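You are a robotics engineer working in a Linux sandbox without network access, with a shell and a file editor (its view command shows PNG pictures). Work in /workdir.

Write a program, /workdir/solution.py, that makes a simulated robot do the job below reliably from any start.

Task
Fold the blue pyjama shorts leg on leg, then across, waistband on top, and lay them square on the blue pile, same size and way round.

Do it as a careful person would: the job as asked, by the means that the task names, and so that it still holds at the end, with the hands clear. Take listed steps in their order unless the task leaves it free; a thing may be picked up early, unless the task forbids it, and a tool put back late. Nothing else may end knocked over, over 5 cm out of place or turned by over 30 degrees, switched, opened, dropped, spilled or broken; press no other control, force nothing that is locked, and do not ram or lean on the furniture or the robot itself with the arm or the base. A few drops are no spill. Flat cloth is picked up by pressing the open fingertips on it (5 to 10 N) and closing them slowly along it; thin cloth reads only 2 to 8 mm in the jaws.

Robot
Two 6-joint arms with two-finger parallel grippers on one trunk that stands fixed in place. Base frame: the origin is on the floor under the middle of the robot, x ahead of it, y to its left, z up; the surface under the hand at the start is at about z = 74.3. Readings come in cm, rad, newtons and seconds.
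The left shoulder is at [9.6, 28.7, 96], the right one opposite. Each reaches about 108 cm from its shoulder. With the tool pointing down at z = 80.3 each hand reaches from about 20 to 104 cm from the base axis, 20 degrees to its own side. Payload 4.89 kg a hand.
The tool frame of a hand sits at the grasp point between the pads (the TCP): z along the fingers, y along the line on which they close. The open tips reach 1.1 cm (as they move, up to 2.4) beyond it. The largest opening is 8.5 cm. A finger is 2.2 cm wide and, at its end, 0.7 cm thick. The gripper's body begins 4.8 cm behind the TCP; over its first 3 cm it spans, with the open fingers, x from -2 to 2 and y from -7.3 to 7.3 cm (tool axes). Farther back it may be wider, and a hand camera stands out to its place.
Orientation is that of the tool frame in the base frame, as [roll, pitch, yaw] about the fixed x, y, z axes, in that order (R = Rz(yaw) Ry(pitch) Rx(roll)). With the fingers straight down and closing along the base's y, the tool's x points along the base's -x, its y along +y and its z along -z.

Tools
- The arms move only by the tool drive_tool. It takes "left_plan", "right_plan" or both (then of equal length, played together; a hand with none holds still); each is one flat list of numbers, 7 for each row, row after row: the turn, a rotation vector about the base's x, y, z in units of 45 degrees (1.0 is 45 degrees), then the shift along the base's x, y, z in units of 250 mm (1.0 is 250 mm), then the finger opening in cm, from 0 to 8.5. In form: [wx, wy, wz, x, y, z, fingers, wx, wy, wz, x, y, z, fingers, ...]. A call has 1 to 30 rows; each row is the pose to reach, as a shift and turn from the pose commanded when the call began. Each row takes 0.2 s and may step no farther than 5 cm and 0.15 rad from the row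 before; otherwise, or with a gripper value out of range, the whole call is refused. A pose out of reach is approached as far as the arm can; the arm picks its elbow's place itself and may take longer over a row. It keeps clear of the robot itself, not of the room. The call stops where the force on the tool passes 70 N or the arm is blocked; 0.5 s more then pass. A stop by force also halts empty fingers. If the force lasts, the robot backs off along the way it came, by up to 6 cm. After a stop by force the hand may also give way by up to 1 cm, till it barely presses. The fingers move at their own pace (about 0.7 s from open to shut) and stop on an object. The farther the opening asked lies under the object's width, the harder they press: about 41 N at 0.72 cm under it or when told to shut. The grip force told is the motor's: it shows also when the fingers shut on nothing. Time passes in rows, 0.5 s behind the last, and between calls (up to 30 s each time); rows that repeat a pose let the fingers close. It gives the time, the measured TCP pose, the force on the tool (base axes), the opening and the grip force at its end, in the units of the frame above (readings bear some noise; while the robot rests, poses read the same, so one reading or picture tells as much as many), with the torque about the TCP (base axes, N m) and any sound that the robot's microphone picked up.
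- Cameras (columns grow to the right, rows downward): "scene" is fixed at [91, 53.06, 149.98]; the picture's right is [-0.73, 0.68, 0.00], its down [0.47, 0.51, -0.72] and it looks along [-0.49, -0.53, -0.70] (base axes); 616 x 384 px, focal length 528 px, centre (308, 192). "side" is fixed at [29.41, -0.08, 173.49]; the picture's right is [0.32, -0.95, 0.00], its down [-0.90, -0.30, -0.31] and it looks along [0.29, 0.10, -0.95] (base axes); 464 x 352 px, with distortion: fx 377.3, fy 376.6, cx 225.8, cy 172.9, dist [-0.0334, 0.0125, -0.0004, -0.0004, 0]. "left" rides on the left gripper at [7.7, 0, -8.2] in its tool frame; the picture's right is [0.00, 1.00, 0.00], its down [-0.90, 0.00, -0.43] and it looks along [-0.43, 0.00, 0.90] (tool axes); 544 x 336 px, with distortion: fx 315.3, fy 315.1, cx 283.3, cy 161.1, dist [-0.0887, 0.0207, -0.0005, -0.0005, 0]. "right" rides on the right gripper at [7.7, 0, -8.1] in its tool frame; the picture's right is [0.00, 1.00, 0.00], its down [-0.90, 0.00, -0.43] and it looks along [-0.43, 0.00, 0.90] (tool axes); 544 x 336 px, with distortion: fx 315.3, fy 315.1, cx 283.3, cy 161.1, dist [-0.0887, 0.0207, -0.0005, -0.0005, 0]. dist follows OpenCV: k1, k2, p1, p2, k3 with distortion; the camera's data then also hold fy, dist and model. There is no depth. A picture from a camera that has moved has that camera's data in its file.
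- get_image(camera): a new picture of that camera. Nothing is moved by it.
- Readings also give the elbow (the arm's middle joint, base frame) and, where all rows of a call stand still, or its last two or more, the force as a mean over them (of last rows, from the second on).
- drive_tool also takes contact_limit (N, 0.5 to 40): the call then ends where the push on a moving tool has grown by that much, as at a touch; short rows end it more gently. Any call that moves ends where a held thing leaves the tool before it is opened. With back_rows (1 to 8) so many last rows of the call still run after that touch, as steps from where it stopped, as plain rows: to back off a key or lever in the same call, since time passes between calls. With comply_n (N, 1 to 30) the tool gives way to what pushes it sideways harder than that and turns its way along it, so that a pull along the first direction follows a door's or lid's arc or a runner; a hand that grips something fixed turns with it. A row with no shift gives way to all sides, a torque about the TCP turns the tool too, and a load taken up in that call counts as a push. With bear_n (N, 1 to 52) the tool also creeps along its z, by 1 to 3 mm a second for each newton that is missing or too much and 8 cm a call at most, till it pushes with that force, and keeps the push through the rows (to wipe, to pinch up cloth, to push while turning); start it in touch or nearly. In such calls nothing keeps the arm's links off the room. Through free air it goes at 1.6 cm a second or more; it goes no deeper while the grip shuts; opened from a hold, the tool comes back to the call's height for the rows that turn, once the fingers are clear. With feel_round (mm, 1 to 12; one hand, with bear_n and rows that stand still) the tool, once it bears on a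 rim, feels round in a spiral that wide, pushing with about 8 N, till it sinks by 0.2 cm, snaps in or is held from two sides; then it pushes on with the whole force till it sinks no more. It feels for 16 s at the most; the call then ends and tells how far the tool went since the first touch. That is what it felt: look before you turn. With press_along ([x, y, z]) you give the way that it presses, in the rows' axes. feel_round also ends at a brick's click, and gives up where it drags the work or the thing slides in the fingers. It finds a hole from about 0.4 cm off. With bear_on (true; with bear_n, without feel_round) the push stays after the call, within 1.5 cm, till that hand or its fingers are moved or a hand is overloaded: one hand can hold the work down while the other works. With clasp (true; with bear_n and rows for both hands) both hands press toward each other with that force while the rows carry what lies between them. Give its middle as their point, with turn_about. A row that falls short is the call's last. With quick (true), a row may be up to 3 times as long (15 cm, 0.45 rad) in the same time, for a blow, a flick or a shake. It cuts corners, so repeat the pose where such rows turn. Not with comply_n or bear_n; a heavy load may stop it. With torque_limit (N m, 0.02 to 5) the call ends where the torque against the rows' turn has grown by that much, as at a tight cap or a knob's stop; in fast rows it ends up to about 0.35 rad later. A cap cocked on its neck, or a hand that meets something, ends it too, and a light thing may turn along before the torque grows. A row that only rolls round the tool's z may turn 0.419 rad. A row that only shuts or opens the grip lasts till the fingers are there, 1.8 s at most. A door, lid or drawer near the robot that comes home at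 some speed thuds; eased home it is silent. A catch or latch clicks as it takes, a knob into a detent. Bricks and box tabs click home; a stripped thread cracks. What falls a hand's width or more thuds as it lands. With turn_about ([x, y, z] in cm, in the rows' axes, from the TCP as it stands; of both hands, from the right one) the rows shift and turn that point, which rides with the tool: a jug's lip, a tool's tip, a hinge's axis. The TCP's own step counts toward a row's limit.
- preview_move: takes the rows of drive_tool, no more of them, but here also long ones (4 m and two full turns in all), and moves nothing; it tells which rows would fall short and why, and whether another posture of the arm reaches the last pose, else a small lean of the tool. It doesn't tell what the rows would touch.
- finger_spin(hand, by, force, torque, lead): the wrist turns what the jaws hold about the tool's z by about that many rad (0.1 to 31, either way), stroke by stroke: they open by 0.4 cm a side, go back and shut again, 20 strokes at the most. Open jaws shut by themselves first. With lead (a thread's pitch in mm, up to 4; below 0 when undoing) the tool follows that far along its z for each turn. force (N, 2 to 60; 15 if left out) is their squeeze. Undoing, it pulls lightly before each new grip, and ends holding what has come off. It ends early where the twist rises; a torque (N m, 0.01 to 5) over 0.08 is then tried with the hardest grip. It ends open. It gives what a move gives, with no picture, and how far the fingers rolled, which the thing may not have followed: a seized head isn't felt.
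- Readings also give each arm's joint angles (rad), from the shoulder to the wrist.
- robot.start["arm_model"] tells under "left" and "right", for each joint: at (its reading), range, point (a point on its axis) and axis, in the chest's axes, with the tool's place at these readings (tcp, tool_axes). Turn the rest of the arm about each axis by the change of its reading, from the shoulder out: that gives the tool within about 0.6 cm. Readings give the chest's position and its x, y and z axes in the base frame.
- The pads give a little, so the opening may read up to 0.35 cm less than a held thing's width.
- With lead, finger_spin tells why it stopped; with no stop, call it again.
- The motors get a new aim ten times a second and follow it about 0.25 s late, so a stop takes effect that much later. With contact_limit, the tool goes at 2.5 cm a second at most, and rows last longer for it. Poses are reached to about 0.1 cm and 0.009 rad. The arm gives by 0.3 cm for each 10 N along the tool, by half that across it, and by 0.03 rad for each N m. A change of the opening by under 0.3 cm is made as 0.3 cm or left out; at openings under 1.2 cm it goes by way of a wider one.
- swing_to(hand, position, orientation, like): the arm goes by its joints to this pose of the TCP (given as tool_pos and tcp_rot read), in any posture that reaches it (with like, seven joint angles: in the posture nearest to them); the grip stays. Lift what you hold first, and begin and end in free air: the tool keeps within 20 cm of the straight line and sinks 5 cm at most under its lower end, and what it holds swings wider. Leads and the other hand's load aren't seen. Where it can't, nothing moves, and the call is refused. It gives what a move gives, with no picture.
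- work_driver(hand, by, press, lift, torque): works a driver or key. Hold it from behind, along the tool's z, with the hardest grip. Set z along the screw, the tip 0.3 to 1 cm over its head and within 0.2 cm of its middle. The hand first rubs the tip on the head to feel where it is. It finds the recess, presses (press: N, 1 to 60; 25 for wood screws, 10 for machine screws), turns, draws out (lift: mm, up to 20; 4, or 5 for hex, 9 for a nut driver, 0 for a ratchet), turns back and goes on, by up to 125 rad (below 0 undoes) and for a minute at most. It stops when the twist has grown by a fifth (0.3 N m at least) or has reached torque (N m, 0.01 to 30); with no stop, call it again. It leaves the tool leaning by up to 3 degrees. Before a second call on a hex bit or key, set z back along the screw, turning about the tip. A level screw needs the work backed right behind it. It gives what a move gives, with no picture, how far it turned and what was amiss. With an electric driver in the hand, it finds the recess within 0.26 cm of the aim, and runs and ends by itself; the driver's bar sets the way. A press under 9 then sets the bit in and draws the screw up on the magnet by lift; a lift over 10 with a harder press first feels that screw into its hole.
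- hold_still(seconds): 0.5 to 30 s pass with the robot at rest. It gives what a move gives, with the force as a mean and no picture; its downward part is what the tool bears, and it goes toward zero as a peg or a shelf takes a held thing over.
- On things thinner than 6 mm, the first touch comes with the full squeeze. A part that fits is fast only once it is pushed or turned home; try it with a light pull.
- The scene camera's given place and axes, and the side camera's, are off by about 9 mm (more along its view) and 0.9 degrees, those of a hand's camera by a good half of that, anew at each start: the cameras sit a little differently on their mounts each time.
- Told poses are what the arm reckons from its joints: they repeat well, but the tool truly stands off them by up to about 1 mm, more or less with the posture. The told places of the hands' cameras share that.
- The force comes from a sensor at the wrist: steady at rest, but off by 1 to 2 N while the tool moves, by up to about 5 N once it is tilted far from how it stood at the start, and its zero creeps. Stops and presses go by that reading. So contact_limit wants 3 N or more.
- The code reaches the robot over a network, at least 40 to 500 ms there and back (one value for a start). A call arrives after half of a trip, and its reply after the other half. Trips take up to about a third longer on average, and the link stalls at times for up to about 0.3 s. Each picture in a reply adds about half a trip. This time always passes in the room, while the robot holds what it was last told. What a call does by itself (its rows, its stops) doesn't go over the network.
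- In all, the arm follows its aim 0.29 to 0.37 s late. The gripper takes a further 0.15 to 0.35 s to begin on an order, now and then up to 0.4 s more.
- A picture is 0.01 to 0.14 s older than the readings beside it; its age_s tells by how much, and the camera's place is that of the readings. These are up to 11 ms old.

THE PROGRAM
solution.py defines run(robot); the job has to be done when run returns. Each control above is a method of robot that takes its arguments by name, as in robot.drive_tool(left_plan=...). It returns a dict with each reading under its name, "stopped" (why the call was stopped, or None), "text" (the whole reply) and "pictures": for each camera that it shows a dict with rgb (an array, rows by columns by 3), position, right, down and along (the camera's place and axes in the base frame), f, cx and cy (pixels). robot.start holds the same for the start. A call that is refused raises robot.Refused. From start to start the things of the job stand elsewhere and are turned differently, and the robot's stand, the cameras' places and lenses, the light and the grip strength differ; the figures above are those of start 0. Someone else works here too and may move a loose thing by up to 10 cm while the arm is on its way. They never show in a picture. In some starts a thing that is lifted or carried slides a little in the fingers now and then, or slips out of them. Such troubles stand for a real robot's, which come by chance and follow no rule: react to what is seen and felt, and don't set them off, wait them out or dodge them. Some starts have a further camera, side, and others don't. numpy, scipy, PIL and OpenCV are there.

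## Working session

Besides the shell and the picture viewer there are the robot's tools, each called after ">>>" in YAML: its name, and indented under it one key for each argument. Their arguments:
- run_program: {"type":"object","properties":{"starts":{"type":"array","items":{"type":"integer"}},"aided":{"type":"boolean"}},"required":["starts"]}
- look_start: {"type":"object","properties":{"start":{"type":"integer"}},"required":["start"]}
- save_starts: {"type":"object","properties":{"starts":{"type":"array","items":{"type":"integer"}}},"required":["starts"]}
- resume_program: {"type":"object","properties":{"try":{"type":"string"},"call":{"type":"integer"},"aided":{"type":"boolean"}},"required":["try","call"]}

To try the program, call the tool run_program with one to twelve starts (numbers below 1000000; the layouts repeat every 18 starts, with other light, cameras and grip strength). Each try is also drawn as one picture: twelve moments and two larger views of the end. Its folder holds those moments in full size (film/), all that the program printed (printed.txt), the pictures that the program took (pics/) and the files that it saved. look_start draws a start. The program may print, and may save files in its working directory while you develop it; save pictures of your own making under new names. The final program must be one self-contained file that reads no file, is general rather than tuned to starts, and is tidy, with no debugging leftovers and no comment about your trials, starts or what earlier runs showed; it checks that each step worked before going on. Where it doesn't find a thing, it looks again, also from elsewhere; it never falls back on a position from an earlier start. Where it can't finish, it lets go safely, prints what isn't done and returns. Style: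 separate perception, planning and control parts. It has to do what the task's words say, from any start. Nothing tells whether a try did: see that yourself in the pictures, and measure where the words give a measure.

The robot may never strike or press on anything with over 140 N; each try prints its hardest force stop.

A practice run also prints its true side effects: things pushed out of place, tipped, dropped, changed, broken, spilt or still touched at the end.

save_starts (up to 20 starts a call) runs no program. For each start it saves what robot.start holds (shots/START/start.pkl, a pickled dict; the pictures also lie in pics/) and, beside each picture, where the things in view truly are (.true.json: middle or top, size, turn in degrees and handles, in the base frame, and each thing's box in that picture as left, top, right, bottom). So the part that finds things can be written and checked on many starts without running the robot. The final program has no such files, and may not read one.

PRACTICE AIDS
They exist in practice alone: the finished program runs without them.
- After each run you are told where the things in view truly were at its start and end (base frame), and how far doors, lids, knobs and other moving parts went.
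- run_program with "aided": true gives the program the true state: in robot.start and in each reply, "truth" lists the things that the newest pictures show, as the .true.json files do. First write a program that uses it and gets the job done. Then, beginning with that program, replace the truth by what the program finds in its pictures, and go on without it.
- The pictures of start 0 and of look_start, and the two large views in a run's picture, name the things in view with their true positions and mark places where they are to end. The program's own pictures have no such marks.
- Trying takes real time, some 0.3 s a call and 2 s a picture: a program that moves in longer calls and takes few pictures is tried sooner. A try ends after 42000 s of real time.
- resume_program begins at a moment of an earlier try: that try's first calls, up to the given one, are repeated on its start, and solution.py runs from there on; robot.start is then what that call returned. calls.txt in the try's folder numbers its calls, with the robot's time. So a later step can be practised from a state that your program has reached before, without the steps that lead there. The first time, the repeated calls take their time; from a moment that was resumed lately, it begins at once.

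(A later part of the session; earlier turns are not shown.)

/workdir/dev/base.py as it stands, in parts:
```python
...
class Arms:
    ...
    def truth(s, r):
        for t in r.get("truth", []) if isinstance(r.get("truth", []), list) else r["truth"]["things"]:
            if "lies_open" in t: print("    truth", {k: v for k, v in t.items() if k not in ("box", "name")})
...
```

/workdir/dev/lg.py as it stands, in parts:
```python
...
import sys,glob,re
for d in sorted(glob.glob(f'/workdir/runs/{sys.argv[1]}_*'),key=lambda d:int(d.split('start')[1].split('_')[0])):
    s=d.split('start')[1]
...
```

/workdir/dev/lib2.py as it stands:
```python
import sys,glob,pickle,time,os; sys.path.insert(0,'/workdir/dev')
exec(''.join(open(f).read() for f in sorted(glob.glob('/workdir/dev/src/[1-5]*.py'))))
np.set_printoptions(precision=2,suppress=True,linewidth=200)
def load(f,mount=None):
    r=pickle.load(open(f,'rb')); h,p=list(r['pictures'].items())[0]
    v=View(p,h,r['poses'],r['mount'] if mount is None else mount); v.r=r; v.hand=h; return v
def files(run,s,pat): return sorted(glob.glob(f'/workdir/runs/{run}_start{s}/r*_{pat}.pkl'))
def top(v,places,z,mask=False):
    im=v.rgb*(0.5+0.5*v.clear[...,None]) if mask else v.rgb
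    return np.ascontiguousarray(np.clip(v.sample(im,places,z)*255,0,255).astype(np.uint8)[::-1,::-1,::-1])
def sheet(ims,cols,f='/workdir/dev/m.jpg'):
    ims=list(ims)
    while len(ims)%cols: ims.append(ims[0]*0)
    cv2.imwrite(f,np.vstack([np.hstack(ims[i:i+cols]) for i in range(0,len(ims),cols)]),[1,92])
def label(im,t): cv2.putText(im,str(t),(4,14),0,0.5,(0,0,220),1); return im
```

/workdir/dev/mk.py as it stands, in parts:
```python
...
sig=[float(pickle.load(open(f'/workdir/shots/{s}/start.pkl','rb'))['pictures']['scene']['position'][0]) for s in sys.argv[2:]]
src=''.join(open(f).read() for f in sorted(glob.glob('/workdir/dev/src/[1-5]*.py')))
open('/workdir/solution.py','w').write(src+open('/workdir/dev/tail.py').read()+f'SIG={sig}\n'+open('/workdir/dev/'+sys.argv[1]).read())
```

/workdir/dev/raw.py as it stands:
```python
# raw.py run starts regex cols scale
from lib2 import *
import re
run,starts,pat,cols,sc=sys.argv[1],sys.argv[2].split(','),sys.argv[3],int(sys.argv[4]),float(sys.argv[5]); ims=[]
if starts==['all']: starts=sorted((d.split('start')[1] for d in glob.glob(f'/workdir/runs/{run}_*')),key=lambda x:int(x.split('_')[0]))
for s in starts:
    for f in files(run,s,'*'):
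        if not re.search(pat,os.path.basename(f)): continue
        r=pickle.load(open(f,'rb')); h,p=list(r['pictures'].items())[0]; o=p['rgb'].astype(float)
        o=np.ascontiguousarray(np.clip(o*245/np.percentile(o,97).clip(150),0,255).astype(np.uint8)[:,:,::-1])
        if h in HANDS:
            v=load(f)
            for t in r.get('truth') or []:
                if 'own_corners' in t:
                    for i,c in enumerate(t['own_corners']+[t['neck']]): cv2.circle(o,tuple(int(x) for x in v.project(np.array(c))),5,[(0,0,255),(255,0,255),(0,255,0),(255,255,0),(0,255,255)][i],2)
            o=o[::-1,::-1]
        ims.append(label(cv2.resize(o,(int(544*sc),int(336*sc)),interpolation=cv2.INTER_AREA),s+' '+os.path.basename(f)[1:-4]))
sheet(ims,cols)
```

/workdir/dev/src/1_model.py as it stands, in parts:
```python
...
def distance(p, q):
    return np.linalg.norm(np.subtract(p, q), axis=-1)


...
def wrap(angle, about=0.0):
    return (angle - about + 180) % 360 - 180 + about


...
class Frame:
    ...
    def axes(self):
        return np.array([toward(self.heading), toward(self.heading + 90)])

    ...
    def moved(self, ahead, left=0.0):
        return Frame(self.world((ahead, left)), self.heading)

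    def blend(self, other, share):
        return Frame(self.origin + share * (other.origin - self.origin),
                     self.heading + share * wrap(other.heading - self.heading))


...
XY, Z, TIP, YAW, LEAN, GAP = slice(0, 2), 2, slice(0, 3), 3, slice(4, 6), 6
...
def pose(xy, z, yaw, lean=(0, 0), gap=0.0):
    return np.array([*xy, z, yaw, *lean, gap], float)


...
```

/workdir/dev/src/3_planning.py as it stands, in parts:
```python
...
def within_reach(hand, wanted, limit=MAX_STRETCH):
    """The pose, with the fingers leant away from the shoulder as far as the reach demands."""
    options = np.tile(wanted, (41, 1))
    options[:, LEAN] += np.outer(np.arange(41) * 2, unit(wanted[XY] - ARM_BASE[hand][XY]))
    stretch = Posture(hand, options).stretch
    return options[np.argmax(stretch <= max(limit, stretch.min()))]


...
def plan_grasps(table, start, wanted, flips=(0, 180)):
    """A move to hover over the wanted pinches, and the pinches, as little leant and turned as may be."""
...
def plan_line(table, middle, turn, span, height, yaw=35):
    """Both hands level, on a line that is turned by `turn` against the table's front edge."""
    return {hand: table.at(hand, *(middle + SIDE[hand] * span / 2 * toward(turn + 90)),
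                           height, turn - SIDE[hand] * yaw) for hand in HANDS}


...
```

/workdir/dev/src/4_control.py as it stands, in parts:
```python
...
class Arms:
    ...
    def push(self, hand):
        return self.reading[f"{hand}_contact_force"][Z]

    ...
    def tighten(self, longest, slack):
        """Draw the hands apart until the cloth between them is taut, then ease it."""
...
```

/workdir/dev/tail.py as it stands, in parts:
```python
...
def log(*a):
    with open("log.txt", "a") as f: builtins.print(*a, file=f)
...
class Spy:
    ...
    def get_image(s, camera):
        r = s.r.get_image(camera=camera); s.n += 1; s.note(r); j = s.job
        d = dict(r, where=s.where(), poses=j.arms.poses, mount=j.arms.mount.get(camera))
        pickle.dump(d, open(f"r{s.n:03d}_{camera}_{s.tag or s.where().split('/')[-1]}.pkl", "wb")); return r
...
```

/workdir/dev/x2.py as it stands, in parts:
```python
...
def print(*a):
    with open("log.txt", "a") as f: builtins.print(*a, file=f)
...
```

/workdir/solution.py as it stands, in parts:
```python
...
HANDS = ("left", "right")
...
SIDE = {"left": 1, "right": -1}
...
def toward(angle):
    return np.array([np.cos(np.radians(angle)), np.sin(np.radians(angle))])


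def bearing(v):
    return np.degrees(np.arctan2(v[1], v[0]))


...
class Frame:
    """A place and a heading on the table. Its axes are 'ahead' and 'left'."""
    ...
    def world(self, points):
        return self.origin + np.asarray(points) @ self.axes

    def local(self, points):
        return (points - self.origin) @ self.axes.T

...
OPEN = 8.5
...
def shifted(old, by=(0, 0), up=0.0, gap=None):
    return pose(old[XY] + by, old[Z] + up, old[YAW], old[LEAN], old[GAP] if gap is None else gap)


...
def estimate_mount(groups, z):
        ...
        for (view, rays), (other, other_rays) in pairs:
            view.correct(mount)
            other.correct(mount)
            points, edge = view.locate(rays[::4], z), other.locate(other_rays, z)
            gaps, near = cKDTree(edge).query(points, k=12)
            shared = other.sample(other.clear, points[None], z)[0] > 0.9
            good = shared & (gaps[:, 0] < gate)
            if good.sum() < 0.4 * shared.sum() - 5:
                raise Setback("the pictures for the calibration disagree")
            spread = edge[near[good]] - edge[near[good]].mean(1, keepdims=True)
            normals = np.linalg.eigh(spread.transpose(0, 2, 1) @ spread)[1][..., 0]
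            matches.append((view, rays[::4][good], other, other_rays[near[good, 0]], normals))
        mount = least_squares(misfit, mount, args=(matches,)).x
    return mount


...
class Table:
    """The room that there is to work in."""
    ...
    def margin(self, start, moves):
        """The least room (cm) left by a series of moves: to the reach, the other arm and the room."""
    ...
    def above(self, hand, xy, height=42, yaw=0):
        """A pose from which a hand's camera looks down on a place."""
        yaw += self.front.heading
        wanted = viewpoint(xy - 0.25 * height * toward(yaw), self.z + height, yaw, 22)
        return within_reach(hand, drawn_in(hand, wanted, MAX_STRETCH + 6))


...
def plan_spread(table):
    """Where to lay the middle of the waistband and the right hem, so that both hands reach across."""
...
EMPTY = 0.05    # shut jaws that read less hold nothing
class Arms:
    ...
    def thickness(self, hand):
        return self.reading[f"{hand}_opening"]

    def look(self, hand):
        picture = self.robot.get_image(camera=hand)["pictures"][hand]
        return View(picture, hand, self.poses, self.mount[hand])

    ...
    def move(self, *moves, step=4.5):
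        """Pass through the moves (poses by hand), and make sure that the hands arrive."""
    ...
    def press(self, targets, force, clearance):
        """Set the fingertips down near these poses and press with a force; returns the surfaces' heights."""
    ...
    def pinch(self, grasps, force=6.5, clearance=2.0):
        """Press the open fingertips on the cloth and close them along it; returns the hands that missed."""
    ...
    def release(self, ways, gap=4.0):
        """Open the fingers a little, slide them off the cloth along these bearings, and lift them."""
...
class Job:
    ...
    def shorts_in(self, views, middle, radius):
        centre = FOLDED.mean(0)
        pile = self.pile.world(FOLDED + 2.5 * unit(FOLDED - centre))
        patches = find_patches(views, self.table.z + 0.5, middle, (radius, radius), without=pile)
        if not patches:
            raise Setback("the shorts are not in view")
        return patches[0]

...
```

View /workdir/dev/m.jpg

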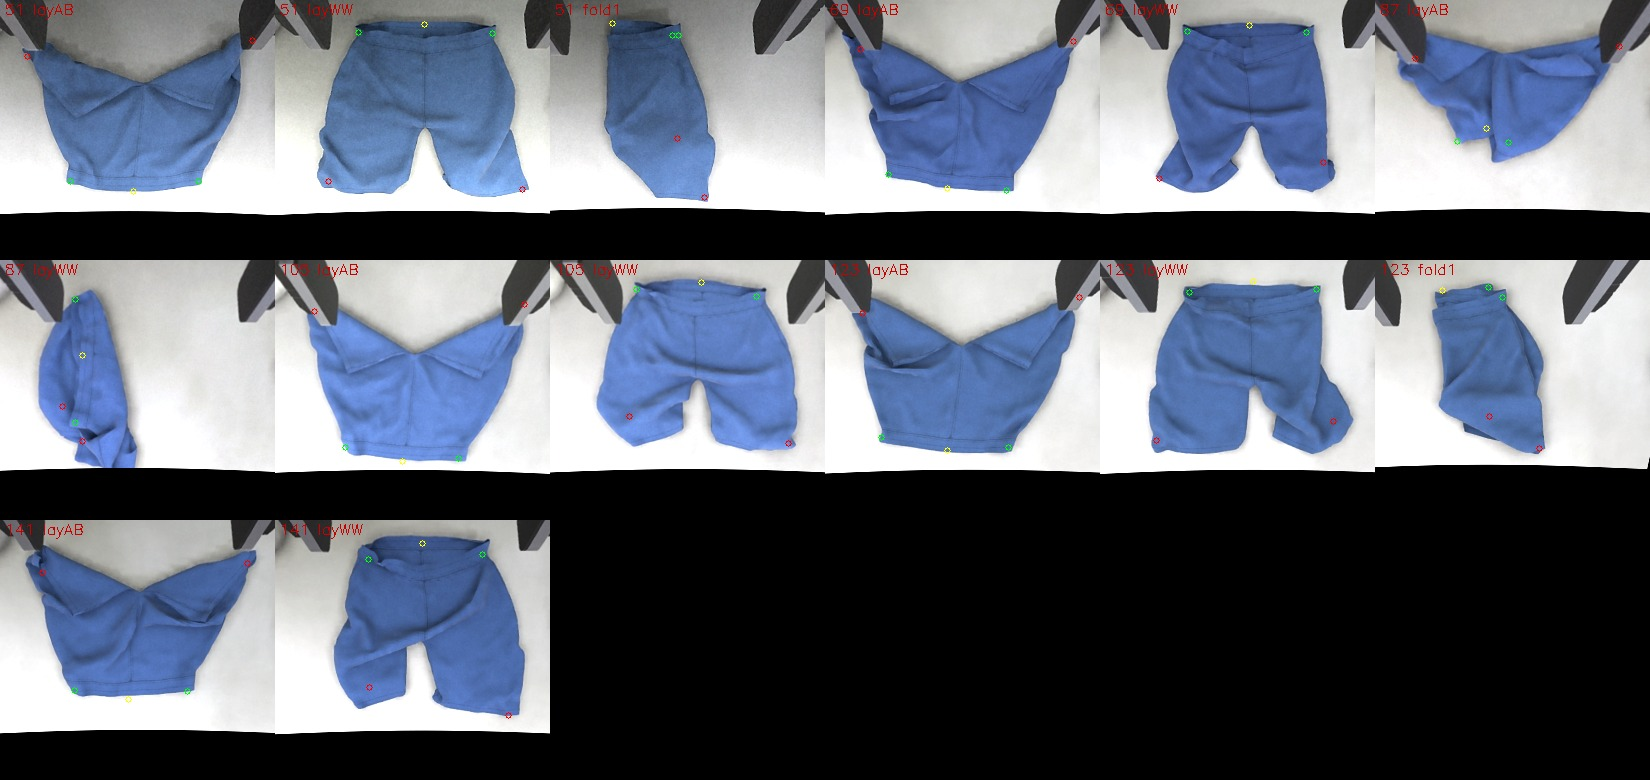

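```bash
cd /workdir/dev
grep -n -E "lay_out|put_down|^7[0-9]\.|laid" ../runs/011_start14/log.txt | cut -c1-330 | tail -14; sed -n 70,82p ../runs/011_start14/calls.txt | cut -c1-100; for s in 0 1 2 4 6 7 12 13 15 16 17; do echo $s $(grep -E "lay_out n=" ../runs/011_start$s/log.txt | cut -d' ' -f1 | tr '\n' ' '); done
```

```text
18:74.21099297523932 Frame(origin=array([ 30.77, -21.37]), heading=np.float64(6.0)) 71.53393684352999 227 [84.29 59.08] Frame(origin=array([ 67.72, -17.56]), heading=np.float64(29.699982620142798))
39:56 t=90 spread:spread/lay_out/move n=12 | l [ 31.37  32.54 124.55] F[ 0.2 -0.7 -2.1] w0.19 g34.6 | r [ 35.36  -6.45 124.08] F[-0.1  0.7 -1.5] w0.4 g9.6 
40:57 t=92 spread:spread/lay_out/tighten/tighten/feel n=20 | l [ 31.2   34.7  124.53] F[-0.3 -2.9 -1.7] w0.19 g34.4 | r [ 35.53  -8.59 124.06] F[-0.8  2.  -0.7] w0.4 g9.6 STOP stopped in row 7 (left hand): the force on the tool changed by as much
41:58 t=93 spread:spread/lay_out/tighten/tighten/move n=1 | l [ 31.3   34.24 124.61] F[-0.1 -1.1 -1.8] w0.19 g34.4 | r [ 35.52  -8.07 124.19] F[-0.4  1.  -0.8] w0.4 g10.1 
43:60 t=96 spread:spread/lay_out/move n=11 | l [58.01 37.07 96.58] F[ 0.1 -1.1 -0.4] w0.19 g34.5 | r [62.48 -5.23 96.5 ] F[-0.3  0.9 -0.8] w0.4 g10.0 
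48:laid 42.51506897033498 12 {'left': Corner(tip=array([40.45, 40.19]), inward=np.float64(-57.313795400066624), angle=165.13916895215064), 'right': Corner(tip=array([30.5, 26.6]), inward=np.float64(16.622968393184067), angle=114.0822632082706)} Corner(tip=array([30.51, 26.64]), inward=np.float64(16.09140342967831), angle=114.718
57:74 t=116 spread:spread/lay_out/move n=11 | l [ 30.85  36.56 124.29] F[ 0.2 -0.8 -1.9] w0.4 g35.2 | r [ 35.85 -10.44 124.55] F[ 0.   0.9 -1.4] w0.4 g9.4 
58:75 t=120 spread:spread/lay_out/tighten/tighten/feel n=12 | l [ 30.23  42.41 124.27] F[ 0.  -2.1 -1.6] w0.4 g34.6 | r [ 36.51 -16.27 124.61] F[-0.5  1.6 -1.7] w0.4 g10.1 
60:77 t=123 spread:spread/lay_out/move n=11 | l [57.37 43.25 96.66] F[-0.5 -0.4 -0.8] w0.4 g34.7 | r [ 63.13 -11.44  96.59] F[-0.4  0.1 -0.7] w0.4 g9.7 
61:78 t=127 spread:spread/put_down/move n=18 | r [77.78 -5.53 78.12] F[-0.6 -0.8  0.4] w0.4 g9.4 
62:79 t=129 spread:spread/put_down/release/move n=1 | r [77.74 -5.56 77.91] F[-0.2 -0.5  0. ] w4.0 g0.1 
63:80 t=130 spread:spread/put_down/release/move n=5 | r [80.73 -5.31 88.89] F[ 0.  -0.2 -0.7] w4.0 g0.1 
65:laid 59.00965008860601 37 {'left': Corner(tip=array([37.38, 32.19]), inward=np.float64(-38.65292189833224), angle=119.68451720510531), 'right': Corner(tip=array([42.91, -3.23]), inward=np.float64(53.48474475051955), angle=119.42986929615829)} Corner(tip=array([37.32, 18.81]), inward=np.float64(5.722199240288063), angle=182.70
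70 108.9 s drive_tool
71 109.8 s drive_tool
72 111.7 s drive_tool
73 113.3 s drive_tool
74 116.5 s drive_tool
75 119.6 s drive_tool
76 119.7 s get_image
77 122.7 s drive_tool
78 127.0 s drive_tool
79 128.6 s drive_tool
80 130.3 s drive_tool
81 130.4 s get_image
82 135.6 s drive_tool
0
1
2
4
6
7
12
13
15
16
17
```

```bash
cd /workdir/dev && for s in 0 1 2 4 6 7 12 13 14 15 16 17; do echo $s $(grep -E "lay_out/move n=" ../runs/011_start$s/log.txt | cut -d' ' -f1 | tr '\n' ' '); done
cat > mkr.py <<'E'
# mkr.py run exp.py -> solution.py that restores the survey of that run's starts (for resume_program)
import sys,glob,pickle,re,numpy as np
S={}
for d in glob.glob(f'/workdir/runs/{sys.argv[1]}_*'):
    l=[l for l in open(d+'/log.txt') if re.match(r'\d\d\.\d+ Frame',l)]
    if not l: continue
    n=[float(x) for x in re.findall(r'-?\d+\.?\d*',l[0].replace('float64',''))]
    R={h:pickle.load(open(sorted(glob.glob(d+f'/r*_{h}_*.pkl'))[-1],'rb')) for h in ('left','right')}
    S[float(R['left']['pictures']['left']['cx'])]=(int(d.split('start')[1]),n,{h:R[h]['mount'].tolist() for h in R})
src=''.join(open(f).read() for f in sorted(glob.glob('/workdir/dev/src/[1-5]*.py')))
open('/workdir/solution.py','w').write(src+open('/workdir/dev/tail.py').read()+f'STATE={S}\n'+'''
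def restore(spy):
    j = spy.job = Job(spy); a = j.arms
    if "left_tool_pos" not in a.reading: a.reading = spy.r.hold_still(seconds=0.5)
    cx = spy.r.get_image(camera="left")["pictures"]["left"]["cx"]; spy.n += 1
    s, n, m = STATE[min(STATE, key=lambda c: abs(c - cx))]
    j.table = Table(n[0], Frame(np.array(n[1:3]), n[3]), n[4], np.array([n[6:8] + 8 * toward(q) for q in range(0, 360, 20)])); j.pile = Frame(np.array(n[8:10]), n[10])
    for h in HANDS:
        a.mount[h] = np.array(m[h]); w = a.thickness(h); a.gap[h] = 0.0 if w < 1.3 else min(w, OPEN)
        if EMPTY < w < 1.3: a.holding.add(h)
    return j, s
'''+open('/workdir/dev/'+sys.argv[2]).read())
E
cat > e9.py <<'E'
def go(spy):
    j, s = restore(spy); a, t = j.arms, j.table; m = plan_spread(t)[0]; H = t.front.heading
    def tag(x): spy.tag = x
    def P(h, da, db, z, yaw, gap=0): return t.at(h, m[0] + da, m[1] + SIDE[h] * db, z, -SIDE[h] * yaw, gap)
    def both(*x): return {h: P(h, *x) for h in HANDS}
    def mv(*x, **k): log("margin", t.margin(a.poses, x)); a.move(*x, **k)
    def see(): mv({"left": t.above("left", t.front.world(m + (30, 0)), 48), "right": t.at("right", 25, -12, 25, 0, OPEN)}); return j.shorts_in([a.look("left")], t.front.world(m + (25, 0)), 45)
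    def rel(*hs): a.release({h: H + SIDE[h] * 40 for h in hs})
    var = {13: "G1", 14: "S", 15: "P", 2: "G2"}[s]; tag(var)
    if var == "G1":
        mv(both(31, 11, 29, 20), both(32, 11, 29, -80), step=3.5); spy.get_image("scene")
        mv(both(47, 11, 20, -40), step=3); spy.get_image("scene")
        mv(both(47, 26, 1.5, 130), step=3); rel(*HANDS)
    elif var == "G2":
        mv(both(40, 26, 8, 60))
        for h in HANDS[::-1]:
            mv(*({h: P(h, *x)} for x in ((31, 0, 29, 0), (42, -3, 23, 0))), step=3.5); spy.get_image("scene")
            mv(*({h: P(h, *x)} for x in ((47, 3, 18, 30), (46, 26, 1.5, 130))), step=3); rel(h)
            if h == "right": mv({"right": t.at("right", 25, -12, 25, 0, OPEN)})
    else:
        mv(both(43, 27, 1.5, 130), step=3.5); rel(*HANDS); sh = see()
        L = t.front.local(sh.edge) - m; L = L[(L[:, 0] > 20) & (abs(L[:, 1]) < 16)]; C = L[L[:, 0] < L[:, 0].min() + 0.4].mean(0)
        for h in HANDS[::-1]:
            E = L[(L[:, 1] - C[1]) * SIDE[h] > 8] - C; hinge = bearing(E.mean(0)); log("#", C, hinge)
            def at(r, ang, z, yaw, gap): return t.at("left", *(m + C + r * toward(ang)), z, yaw, gap)
            way = hinge - 90 * SIDE[h]
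            if var == "S":
                p = at(17, hinge + SIDE[h] * 66, 0.5, way, 4)
                mv({"left": shifted(p, up=10)}); z = a.press({"left": p}, 3, 2)["left"] - t.z; log("# z", z)
                mv({"left": at(17, hinge + SIDE[h] * 66, z + 0.35, way, 4)}, {"left": at(13, hinge + SIDE[h] * 35, z + 0.4, way, 4)}, step=1.5); a.look("left")
                mv({"left": at(12, hinge, 2, way, 4)}, step=1.5); a.look("left")
                mv({"left": at(14, hinge - SIDE[h] * 25, 1.0, way, 4)}, {"left": at(21, hinge - SIDE[h] * 55, 0.9, way, 4)}, {"left": at(21, hinge - SIDE[h] * 55, 10, way, 4)}, step=2)
            else:
                p = at(14, hinge + SIDE[h] * 42, 0.4, way + 90 * SIDE[h], 4.5)
                mv({"left": shifted(p, up=12)}); a.look("left"); a.pinch({"left": p}, force=3); a.look("left")
                mv({"left": at(12, hinge, 9, way + 90 * SIDE[h], 0)}, {"left": at(15, SIDE[h] * 13, 1, way + 90 * SIDE[h], 0)}, step=3); a.release({"left": H + way})
            see()
    if var[0] == "G": see()
E
python mkr.py 011 e9.py && python -c "import ast;ast.parse(open('/workdir/solution.py').read())"
```

```text
0 56 60 73 76
1 54 58 71 74
2 58 62 76 79
4 54 58 72 75
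6 55 59 73 76
7 55 59 73 76
12 56 60 74 77
13 56 60 74 77
14 56 60 74 77
15 58 62 75 78
16 56 60 74 77
17 55 59 73 76 106 110 123 127
```

>>> resume_program:
  try: "011_start14"
  call: 77
  aided: true

```text
start 14: the program ran to its end; ended at 123 s after 1 calls; force stops 0; side effects: pyjama shorts is still touched; picture: runs/012_start14/film.png
truly, at the start (base frame, cm): blue pyjama shorts middle [53.2, 1.9, 76.6], its own corners (two of the hem, then the upper outer ends) [[55.8, 9.6, 74.1], [57.0, -8.0, 74.2], [52.7, 3.0, 76.1], [55.7, 4.0, 76.8]], the middle of its top edge [57.1, 9.2, 76.5], 21% lying open; folded pyjama shorts middle [63.7, -37.6, 76.4], turned -60.0 degrees; folded pyjama shorts middle [61.0, -37.2, 74.8], turned -63.0 degrees
truly, at the end (base frame, cm): blue pyjama shorts middle [56.2, 16.1, 78.8], its own corners (two of the hem, then the upper outer ends) [[57.5, 43.2, 93.9], [61.5, -11.5, 94.2], [42.5, -2.9, 74.3], [37.4, 31.8, 74.2]], the middle of its top edge [37.8, 14.3, 74.2], 49% lying open; folded pyjama shorts middle [63.7, -37.6, 76.4], turned -60.0 degrees; snake plant middle [83.1, 57.7, 99.0], turned -72.0 degrees; folded pyjama shorts middle [61.0, -37.2, 74.8], turned -63.0 degrees
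KeyError(12)
```

>>> resume_program:
  try: "011_start13"
  call: 77
  aided: true

```text
start 13: the program ran to its end; ended at 117 s after 1 calls; force stops 0; side effects: pyjama shorts is still touched; picture: runs/013_start13/film.png
truly, at the start (base frame, cm): blue pyjama shorts middle [43.0, 5.4, 75.8], its own corners (two of the hem, then the upper outer ends) [[45.9, 13.0, 73.3], [46.4, -4.6, 73.3], [42.6, 6.5, 75.3], [45.6, 7.4, 76.0]], the middle of its top edge [47.2, 12.5, 75.6], 21% lying open; folded pyjama shorts middle [49.0, -33.8, 75.6], turned -83.0 degrees; folded pyjama shorts middle [47.2, -33.7, 73.9], turned -86.0 degrees
truly, at the end (base frame, cm): blue pyjama shorts middle [58.7, 19.2, 77.8], its own corners (two of the hem, then the upper outer ends) [[64.0, 43.9, 93.1], [61.2, -11.2, 93.9], [41.3, 4.2, 73.9], [44.0, 38.9, 73.8]], the middle of its top edge [41.1, 21.2, 73.4], 47% lying open; snake plant middle [84.7, 60.5, 98.2], turned -79.0 degrees; folded pyjama shorts middle [49.0, -33.8, 75.6], turned -83.0 degrees; folded pyjama shorts middle [47.2, -33.7, 73.9], turned -86.0 degrees
KeyError(12)
```

```bash
ls -d /workdir/runs/01[2-9]*; cd /workdir/runs; tail -n 3 01[2-9]*/log.txt | cut -c1-200; ls -l --time-style=full-iso 01[2-9]*/log.txt
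```

```text
/workdir/runs/012_start14
/workdir/runs/013_start13
==> 012_start14/log.txt <==
KeyError: 12

real 1.0599758625030518

==> 013_start13/log.txt <==
KeyError: 12

real 0.87054443359375
-rw-r--r-- 1 agent agent 297 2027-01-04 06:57:47.871508112 +0000 012_start14/log.txt
-rw-r--r-- 1 agent agent 295 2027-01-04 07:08:34.391613086 +0000 013_start13/log.txt
```

```bash
cd /workdir/dev && python - <<'E'
s=open('mkr.py').read()
s=s.replace("S[float(R['left']['pictures']['left']['cx'])]","S[float(pickle.load(open(glob.glob(d+'/r*_scene_*.pkl')[0],'rb'))['pictures']['scene']['position'][0])]")
s=s.replace('''spy.r.get_image(camera="left")["pictures"]["left"]["cx"]''','''spy.r.get_image(camera="scene")["pictures"]["scene"]["position"][0]''')
open('mkr.py','w').write(s)
E
python mkr.py 011 e9.py; grep ^STATE ../solution.py | python -c "
import sys; exec(sys.stdin.read()); print({k:v[0] for k,v in STATE.items()}, list(STATE.values())[0][1])"
```

```text
{22.35: 15, 100.23: 16, 89.23: 6, 41.8: 7, 76.43: 13, 88.28: 1, 89.79: 14, 30.97: 4, 91.0: 0, 110.55: 17, 84.01: 2, 97.87: 12} [74.46098863505375, 37.07, -20.75, 1.5, 72.14794420687949, 250.0, 97.22, 61.5, 73.41, -19.69, 15.718574643252204]
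```

>>> resume_program:
  try: "011_start14"
  call: 77
  aided: true

```text
start 14: the program ran to its end; ended at 175 s after 36 calls; force stops 0; side effects: none; picture: runs/014_start14/film.png
truly, at the start (base frame, cm): blue pyjama shorts middle [53.2, 1.9, 76.6], its own corners (two of the hem, then the upper outer ends) [[55.8, 9.6, 74.1], [57.0, -8.0, 74.2], [52.7, 3.0, 76.1], [55.7, 4.0, 76.8]], the middle of its top edge [57.1, 9.2, 76.5], 21% lying open; folded pyjama shorts middle [63.7, -37.6, 76.4], turned -60.0 degrees; folded pyjama shorts middle [61.0, -37.2, 74.8], turned -63.0 degrees
truly, at the end (base frame, cm): blue pyjama shorts middle [84.9, 17.6, 75.7], its own corners (two of the hem, then the upper outer ends) [[85.6, 44.3, 76.2], [102.7, -5.6, 75.4], [75.9, 14.3, 75.1], [78.4, 19.7, 76.0]], the middle of its top edge [71.0, 14.1, 74.6], 40% lying open; folded pyjama shorts middle [63.7, -37.6, 76.4], turned -60.0 degrees; folded pyjama shorts middle [61.0, -37.2, 74.8], turned -63.0 degrees
```

>>> resume_program:
  try: "011_start13"
  call: 77
  aided: true

```text
start 13: the program ran to its end; ended at 139 s after 11 calls; force stops 0; side effects: none; picture: runs/015_start13/film.png
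truly, at the start (base frame, cm): blue pyjama shorts middle [43.0, 5.4, 75.8], its own corners (two of the hem, then the upper outer ends) [[45.9, 13.0, 73.3], [46.4, -4.6, 73.3], [42.6, 6.5, 75.3], [45.6, 7.4, 76.0]], the middle of its top edge [47.2, 12.5, 75.6], 21% lying open; folded pyjama shorts middle [49.0, -33.8, 75.6], turned -83.0 degrees; folded pyjama shorts middle [47.2, -33.7, 73.9], turned -86.0 degrees
truly, at the end (base frame, cm): blue pyjama shorts middle [68.0, 18.8, 74.1], its own corners (two of the hem, then the upper outer ends) [[82.8, 42.2, 75.1], [83.0, -10.4, 75.4], [44.0, 5.1, 74.5], [51.3, 40.3, 74.1]], the middle of its top edge [46.1, 22.9, 73.4], 64% lying open; folded pyjama shorts middle [49.0, -33.8, 75.6], turned -83.0 degrees; folded pyjama shorts middle [47.2, -33.7, 73.9], turned -86.0 degrees
```

```bash
cd /workdir/dev; grep -h -E "^#|^margin|Error|Setback" ../runs/01[45]*/log.txt | cut -c1-60 | tr '\n' ' '; sed -i 's/glob.glob(f.\/workdir\/runs\/{run}_start{s}/glob.glob(f'"'"'\/workdir\/runs\/{run}_start{s}/' lib2.py; python raw.py '01[45]' 14,13 . 4 0.75
```

```text
margin -6.054315485618149 margin -6.798128390375336 # [33.66  0.8 ] -66.83361661869414 margin 15.289007024760679 # z 0.18164175110820224 margin 5.7570376645247165 margin 6.460728928436538 margin 4.585959612819593 margin 7.470278819515556 # [33.66  0.8 ] 66.83733666172778 margin 15.289007024760679 # z 0.17561393375251555 margin 5.75100984716903 margin 6.460722902800512 margin 2.0249966266449775 margin 4.172287231745406 margin -2.166039396388003 margin -1.5733606946943768 margin -3.1264353054447556 margin -4.113402335176841 
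```

View /workdir/dev/m.jpg

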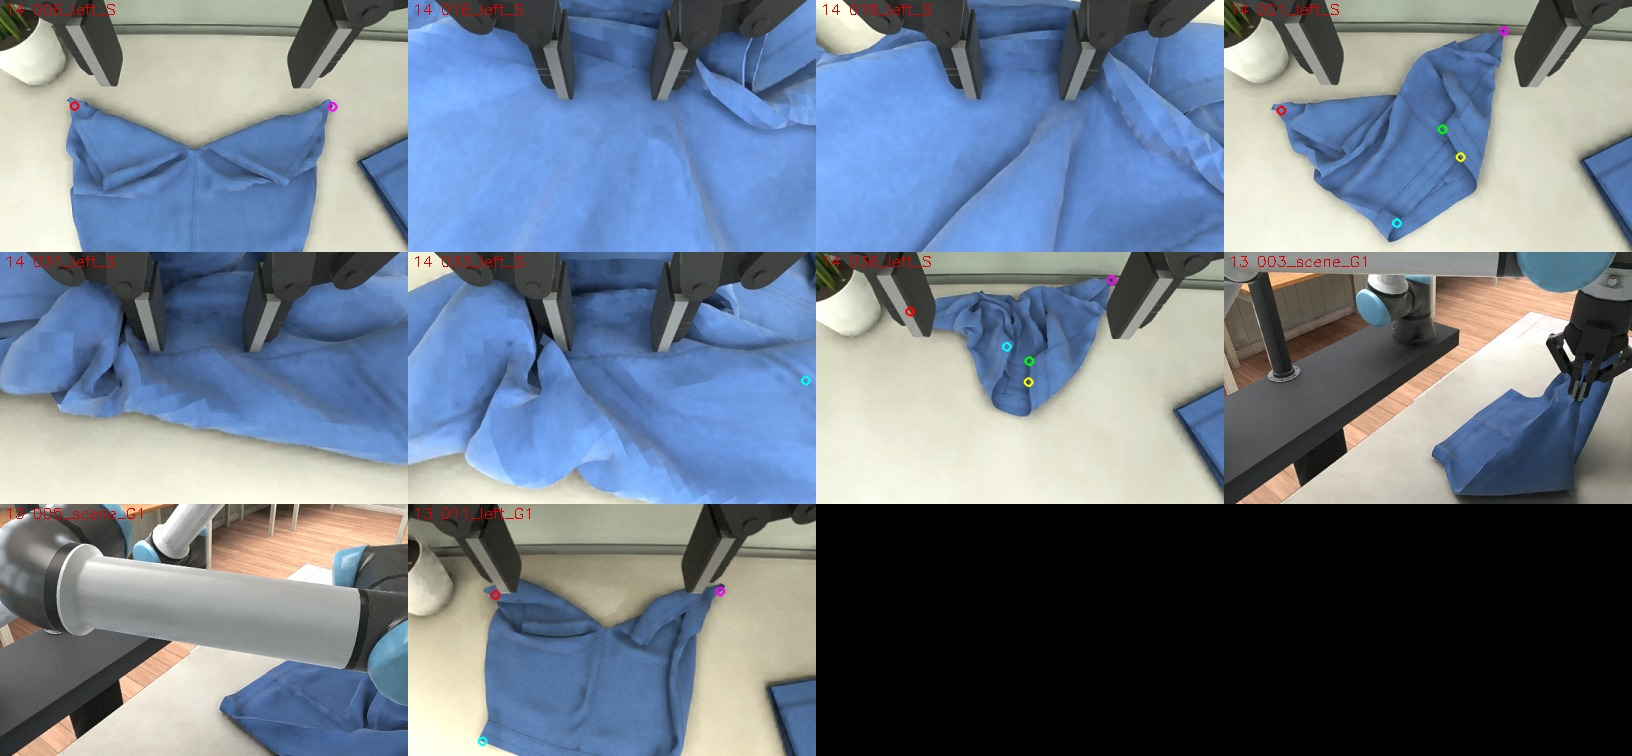

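```bash
cd /workdir/dev; python ort.py 014 14 006 1 0.06 '(22,36)'
```

```text
(no output)
```

View /workdir/dev/m.jpg

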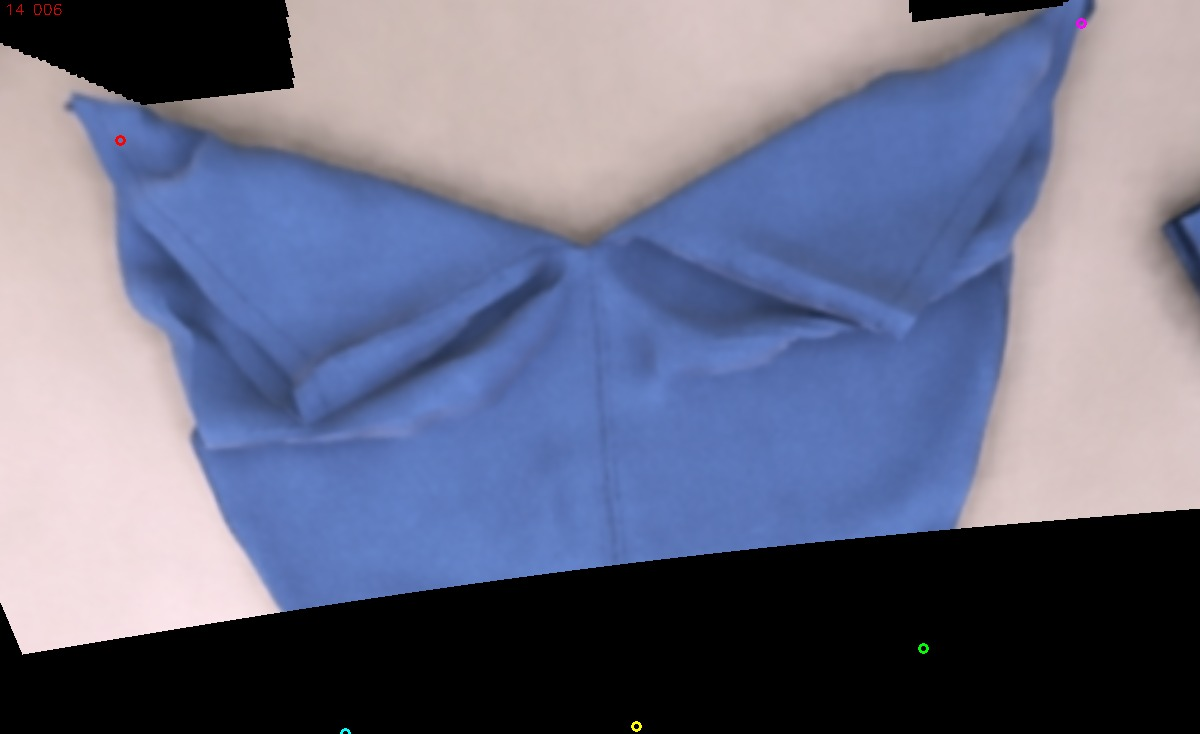

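```bash
cd /workdir/dev; cat > e10.py <<'E'
def go(spy):
    j, s = restore(spy); a, t = j.arms, j.table; m = plan_spread(t)[0]; H = t.front.heading
    def tag(x): spy.tag = x
    def P(h, da, db, z, yaw, gap=0): return t.at(h, m[0] + da, m[1] + SIDE[h] * db, z, -SIDE[h] * yaw, gap)
    def both(*x): return {h: P(h, *x) for h in HANDS}
    def mv(*x, **k): log("margin", round(t.margin(a.poses, x))); a.move(*x, **k)
    def see(c=(30, 0)): mv({"left": t.above("left", t.front.world(m + c), 48), "right": t.at("right", 20, -12, 25, 0, OPEN)}); return j.shorts_in([a.look("left")], t.front.world(m + (25, 0)), 45)
    tag("down"); mv(both(45, 26, 1.5, 130), step=3.5); a.release({h: H + SIDE[h] * 40 for h in HANDS}); sh = see()
    L = t.front.local(sh.edge) - m; L = L[(L[:, 0] > 20) & (abs(L[:, 1]) < 16)]; C = L[L[:, 0] < L[:, 0].min() + 0.4].mean(0)
    for h in HANDS[::-1]:
        tag("flap"); E = L[(L[:, 1] - C[1]) * SIDE[h] > 8] - C; hinge = bearing(E.mean(0)); log("#", C, hinge)
        def at(r, ang, z, yaw, gap): return t.at("left", *(m + C + r * toward(ang)), z, yaw, gap)
        yaw = hinge
        p = at(17, hinge + SIDE[h] * 42, 0.7, yaw, 5)
        mv({"left": shifted(p, up=12)}); a.look("left")
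        if h == "right":
            mv({"left": shifted(p, up=2)}); mv({"left": p}, step=0.7); log("# F", a.push("left")); old = a.press; a.press = lambda *x: None; a.pinch({"left": p}); a.press = old
        else: a.pinch({"left": shifted(p, up=-0.3)}, force=3)
        log("# w", a.thickness("left"))
        mv({"left": at(12, hinge, 10, yaw, 0)}, step=3); a.look("left")
        mv({"left": at(16.5, SIDE[h] * 8, 1.2, yaw / 2, 0)}, step=3); a.release({"left": H + hinge - 90 * SIDE[h]})
        sh = see()
    N = np.array(spy.truth["neck"][:2]); Cw = t.front.world(m + C); F = Frame(N, bearing(Cw - N)); L = F.local(sh.points)
    end = L[abs(L[:, 1]) < 3, 0].max(); log("# end", end)
    tag("centre"); hover, g = plan_grasps(t, a.poses, {"left": pose(F.world((end - 3, 0)), t.z + 0.2, F.heading, gap=8.5), "right": pose(F.world((7, 0)), t.z + 0.2, F.heading, gap=7)})
    a.move(hover); a.pinch(g, force=11); a.look("left"); a.look("right"); log("# w", a.thickness("left"), a.thickness("right"))
    l, r = g["left"][XY], g["right"][XY]; source = Frame((l + r) / 2, bearing(l - r) - 90); E = Frame(t.front.world((38, 29)), H + 10)
    def hands(at, span, z, lean=0): return {h: within_reach(h, pose(at.world((0, SIDE[h] * span / 2)), t.z + z, p[YAW] + wrap(at.heading - source.heading), -lean * at.axes[0])) for h, p in g.items()}
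    span = a.span - 1
    mv(hands(source, span, 28), step=3.5); spy.get_image("scene")
    mv(*(hands(source.blend(E.moved(-24), u), span, 31) for u in np.linspace(0.2, 1, 5))); a.tighten(span + 5, 0.7); span = a.span; log("# span", span, distance(l, r)); spy.get_image("scene")
    mv(hands(E.moved(-28), span, 28), hands(E.moved(-26), span, 24), hands(E.moved(-2), span, 3, 20), hands(E, span, 1.2, 20), step=3)
    a.release({h: E.heading for h in HANDS}, gap=3)
    tag("half"); j.see({"left": (16, 42), "right": (20, 12)})
E
python mkr.py 011 e10.py
```

```text
(no output)
```

>>> resume_program:
  try: "011_start14"
  call: 77
  aided: true

```text
start 14: the program ran to its end; ended at 217 s after 57 calls; force stops 0; side effects: none; picture: runs/016_start14/film.png
truly, at the start (base frame, cm): blue pyjama shorts middle [53.2, 1.9, 76.6], its own corners (two of the hem, then the upper outer ends) [[55.8, 9.6, 74.1], [57.0, -8.0, 74.2], [52.7, 3.0, 76.1], [55.7, 4.0, 76.8]], the middle of its top edge [57.1, 9.2, 76.5], 21% lying open; folded pyjama shorts middle [63.7, -37.6, 76.4], turned -60.0 degrees; folded pyjama shorts middle [61.0, -37.2, 74.8], turned -63.0 degrees
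truly, at the end (base frame, cm): blue pyjama shorts middle [60.4, 8.0, 75.9], its own corners (two of the hem, then the upper outer ends) [[42.6, 22.0, 76.5], [44.2, 24.4, 75.6], [70.8, 1.3, 76.6], [67.3, -6.1, 75.6]], the middle of its top edge [71.9, -6.1, 74.9], 31% lying open
```

```bash
cd /workdir/dev; grep -h -E "^#|^margin|Error|Setback" ../runs/016*/log.txt | cut -c1-60 | tr '\n' ' '; python raw.py 016 14 . 4 0.75
```

```text
margin -7 margin -8 # [33.67  0.7 ] -64.86073636625056 margin 15 margin 8 margin 6 # F 0.4 # w 0.65 margin 9 margin 7 margin 8 # [33.67  0.7 ] 65.54194475303949 margin 15 # w 0.43 margin 9 margin 5 margin 7 # end 31.500800208174866 # w 0.43 0.78 margin -2 margin -1 # span 23.74252216651247 21.500800208174873 margin 4 
```

View /workdir/dev/m.jpg

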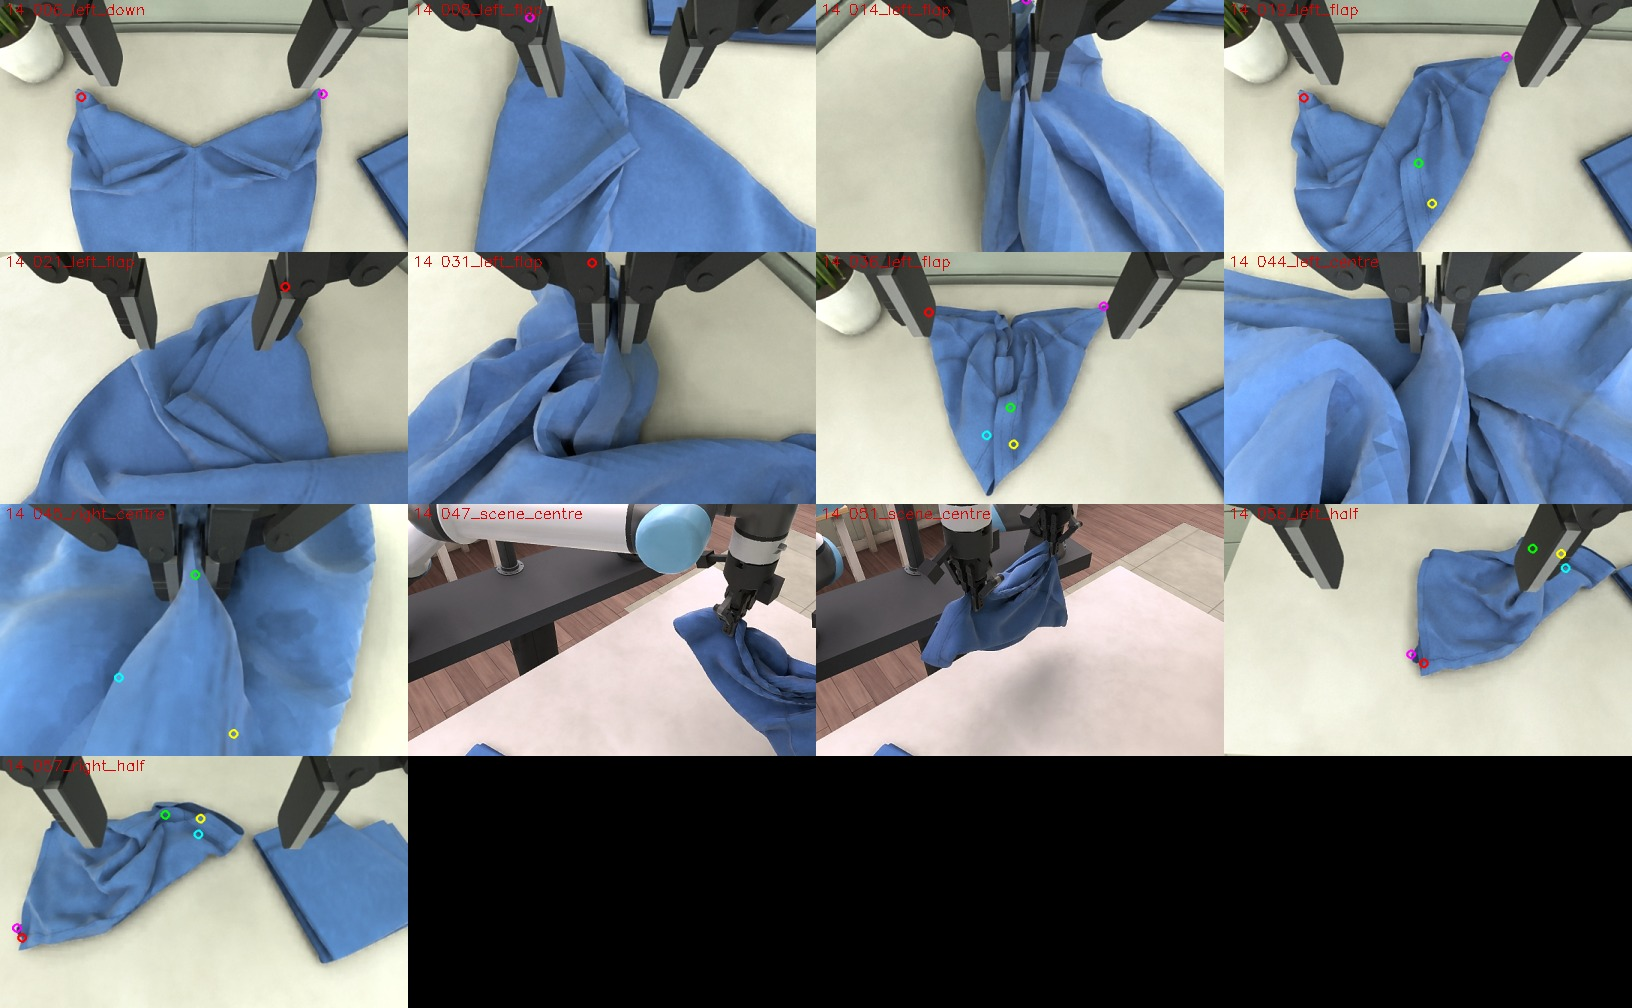

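```bash
cd /workdir/dev; cat > e11.py <<'E'
def go(spy):
    j, s = restore(spy); a, t = j.arms, j.table; m = plan_spread(t)[0]; H = t.front.heading
    def tag(x): spy.tag = x
    def mv(*x, **k): log("margin", round(t.margin(a.poses, x))); a.move(*x, **k)
    W = np.array([max(52, 86 - t.front.origin[0]), 32.0])
    def line(d, z, span=55, yaw=50): return plan_line(t, W - (d, 0), 0, span, z, yaw)
    tag("tent"); mv(line(20, 46)); a.tighten(66, 0.5); S = a.span; log("# span", S)
    mv(line(-2, 46), line(0, 40), line(22, 22), line(28, 18, S - 1), step=3.5); spy.get_image("scene"); a.look("right")
    mv(line(27, 14, S - 1), line(20, 4, S - 1), step=2); spy.get_image("scene"); a.look("right")
    mv(line(22, 1.5, S - 1), line(36, 1.5, S - 2), line(46, 1.2, S - 8), step=3)
    a.release({h: H + SIDE[h] * 130 for h in HANDS})
    tag("flat"); mv({"left": t.above("left", t.front.world(W - (30, 0)), 50), "right": t.at("right", 20, -12, 25, 0, OPEN)}); a.look("left")
E
python mkr.py 011 e11.py
```

```text
(no output)
```

>>> resume_program:
  try: "011_start14"
  call: 77
  aided: true

```text
start 14: the program ran to its end; ended at 143 s after 13 calls; force stops 0; side effects: none; picture: runs/017_start14/film.png
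truly, at the start (base frame, cm): blue pyjama shorts middle [53.2, 1.9, 76.6], its own corners (two of the hem, then the upper outer ends) [[55.8, 9.6, 74.1], [57.0, -8.0, 74.2], [52.7, 3.0, 76.1], [55.7, 4.0, 76.8]], the middle of its top edge [57.1, 9.2, 76.5], 21% lying open; folded pyjama shorts middle [63.7, -37.6, 76.4], turned -60.0 degrees; folded pyjama shorts middle [61.0, -37.2, 74.8], turned -63.0 degrees
truly, at the end (base frame, cm): blue pyjama shorts middle [56.6, 14.1, 74.9], its own corners (two of the hem, then the upper outer ends) [[33.5, 39.3, 74.4], [38.0, -18.8, 74.6], [75.2, -2.0, 74.1], [72.1, 33.3, 74.1]], the middle of its top edge [69.3, 15.4, 74.2], 80% lying open; folded pyjama shorts middle [61.0, -37.2, 74.8], turned -62.0 degrees; folded pyjama shorts middle [63.7, -37.6, 76.4], turned -60.0 degrees
Setback('the left hand fell short (None)')
```

```bash
cd /workdir/dev; grep -h -E "^#|^margin|Error|Setback" ../runs/017*/log.txt | cut -c1-60 | tr '\n' ' '; python raw.py 017 14 . 3 0.9
```

```text
margin 6 # span 65.42190611479423 margin -5 margin 7 margin -2     raise Setback(f"the {hand} hand fell short ({self.readin <run_path>.Setback: the left hand fell short (None) 
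```

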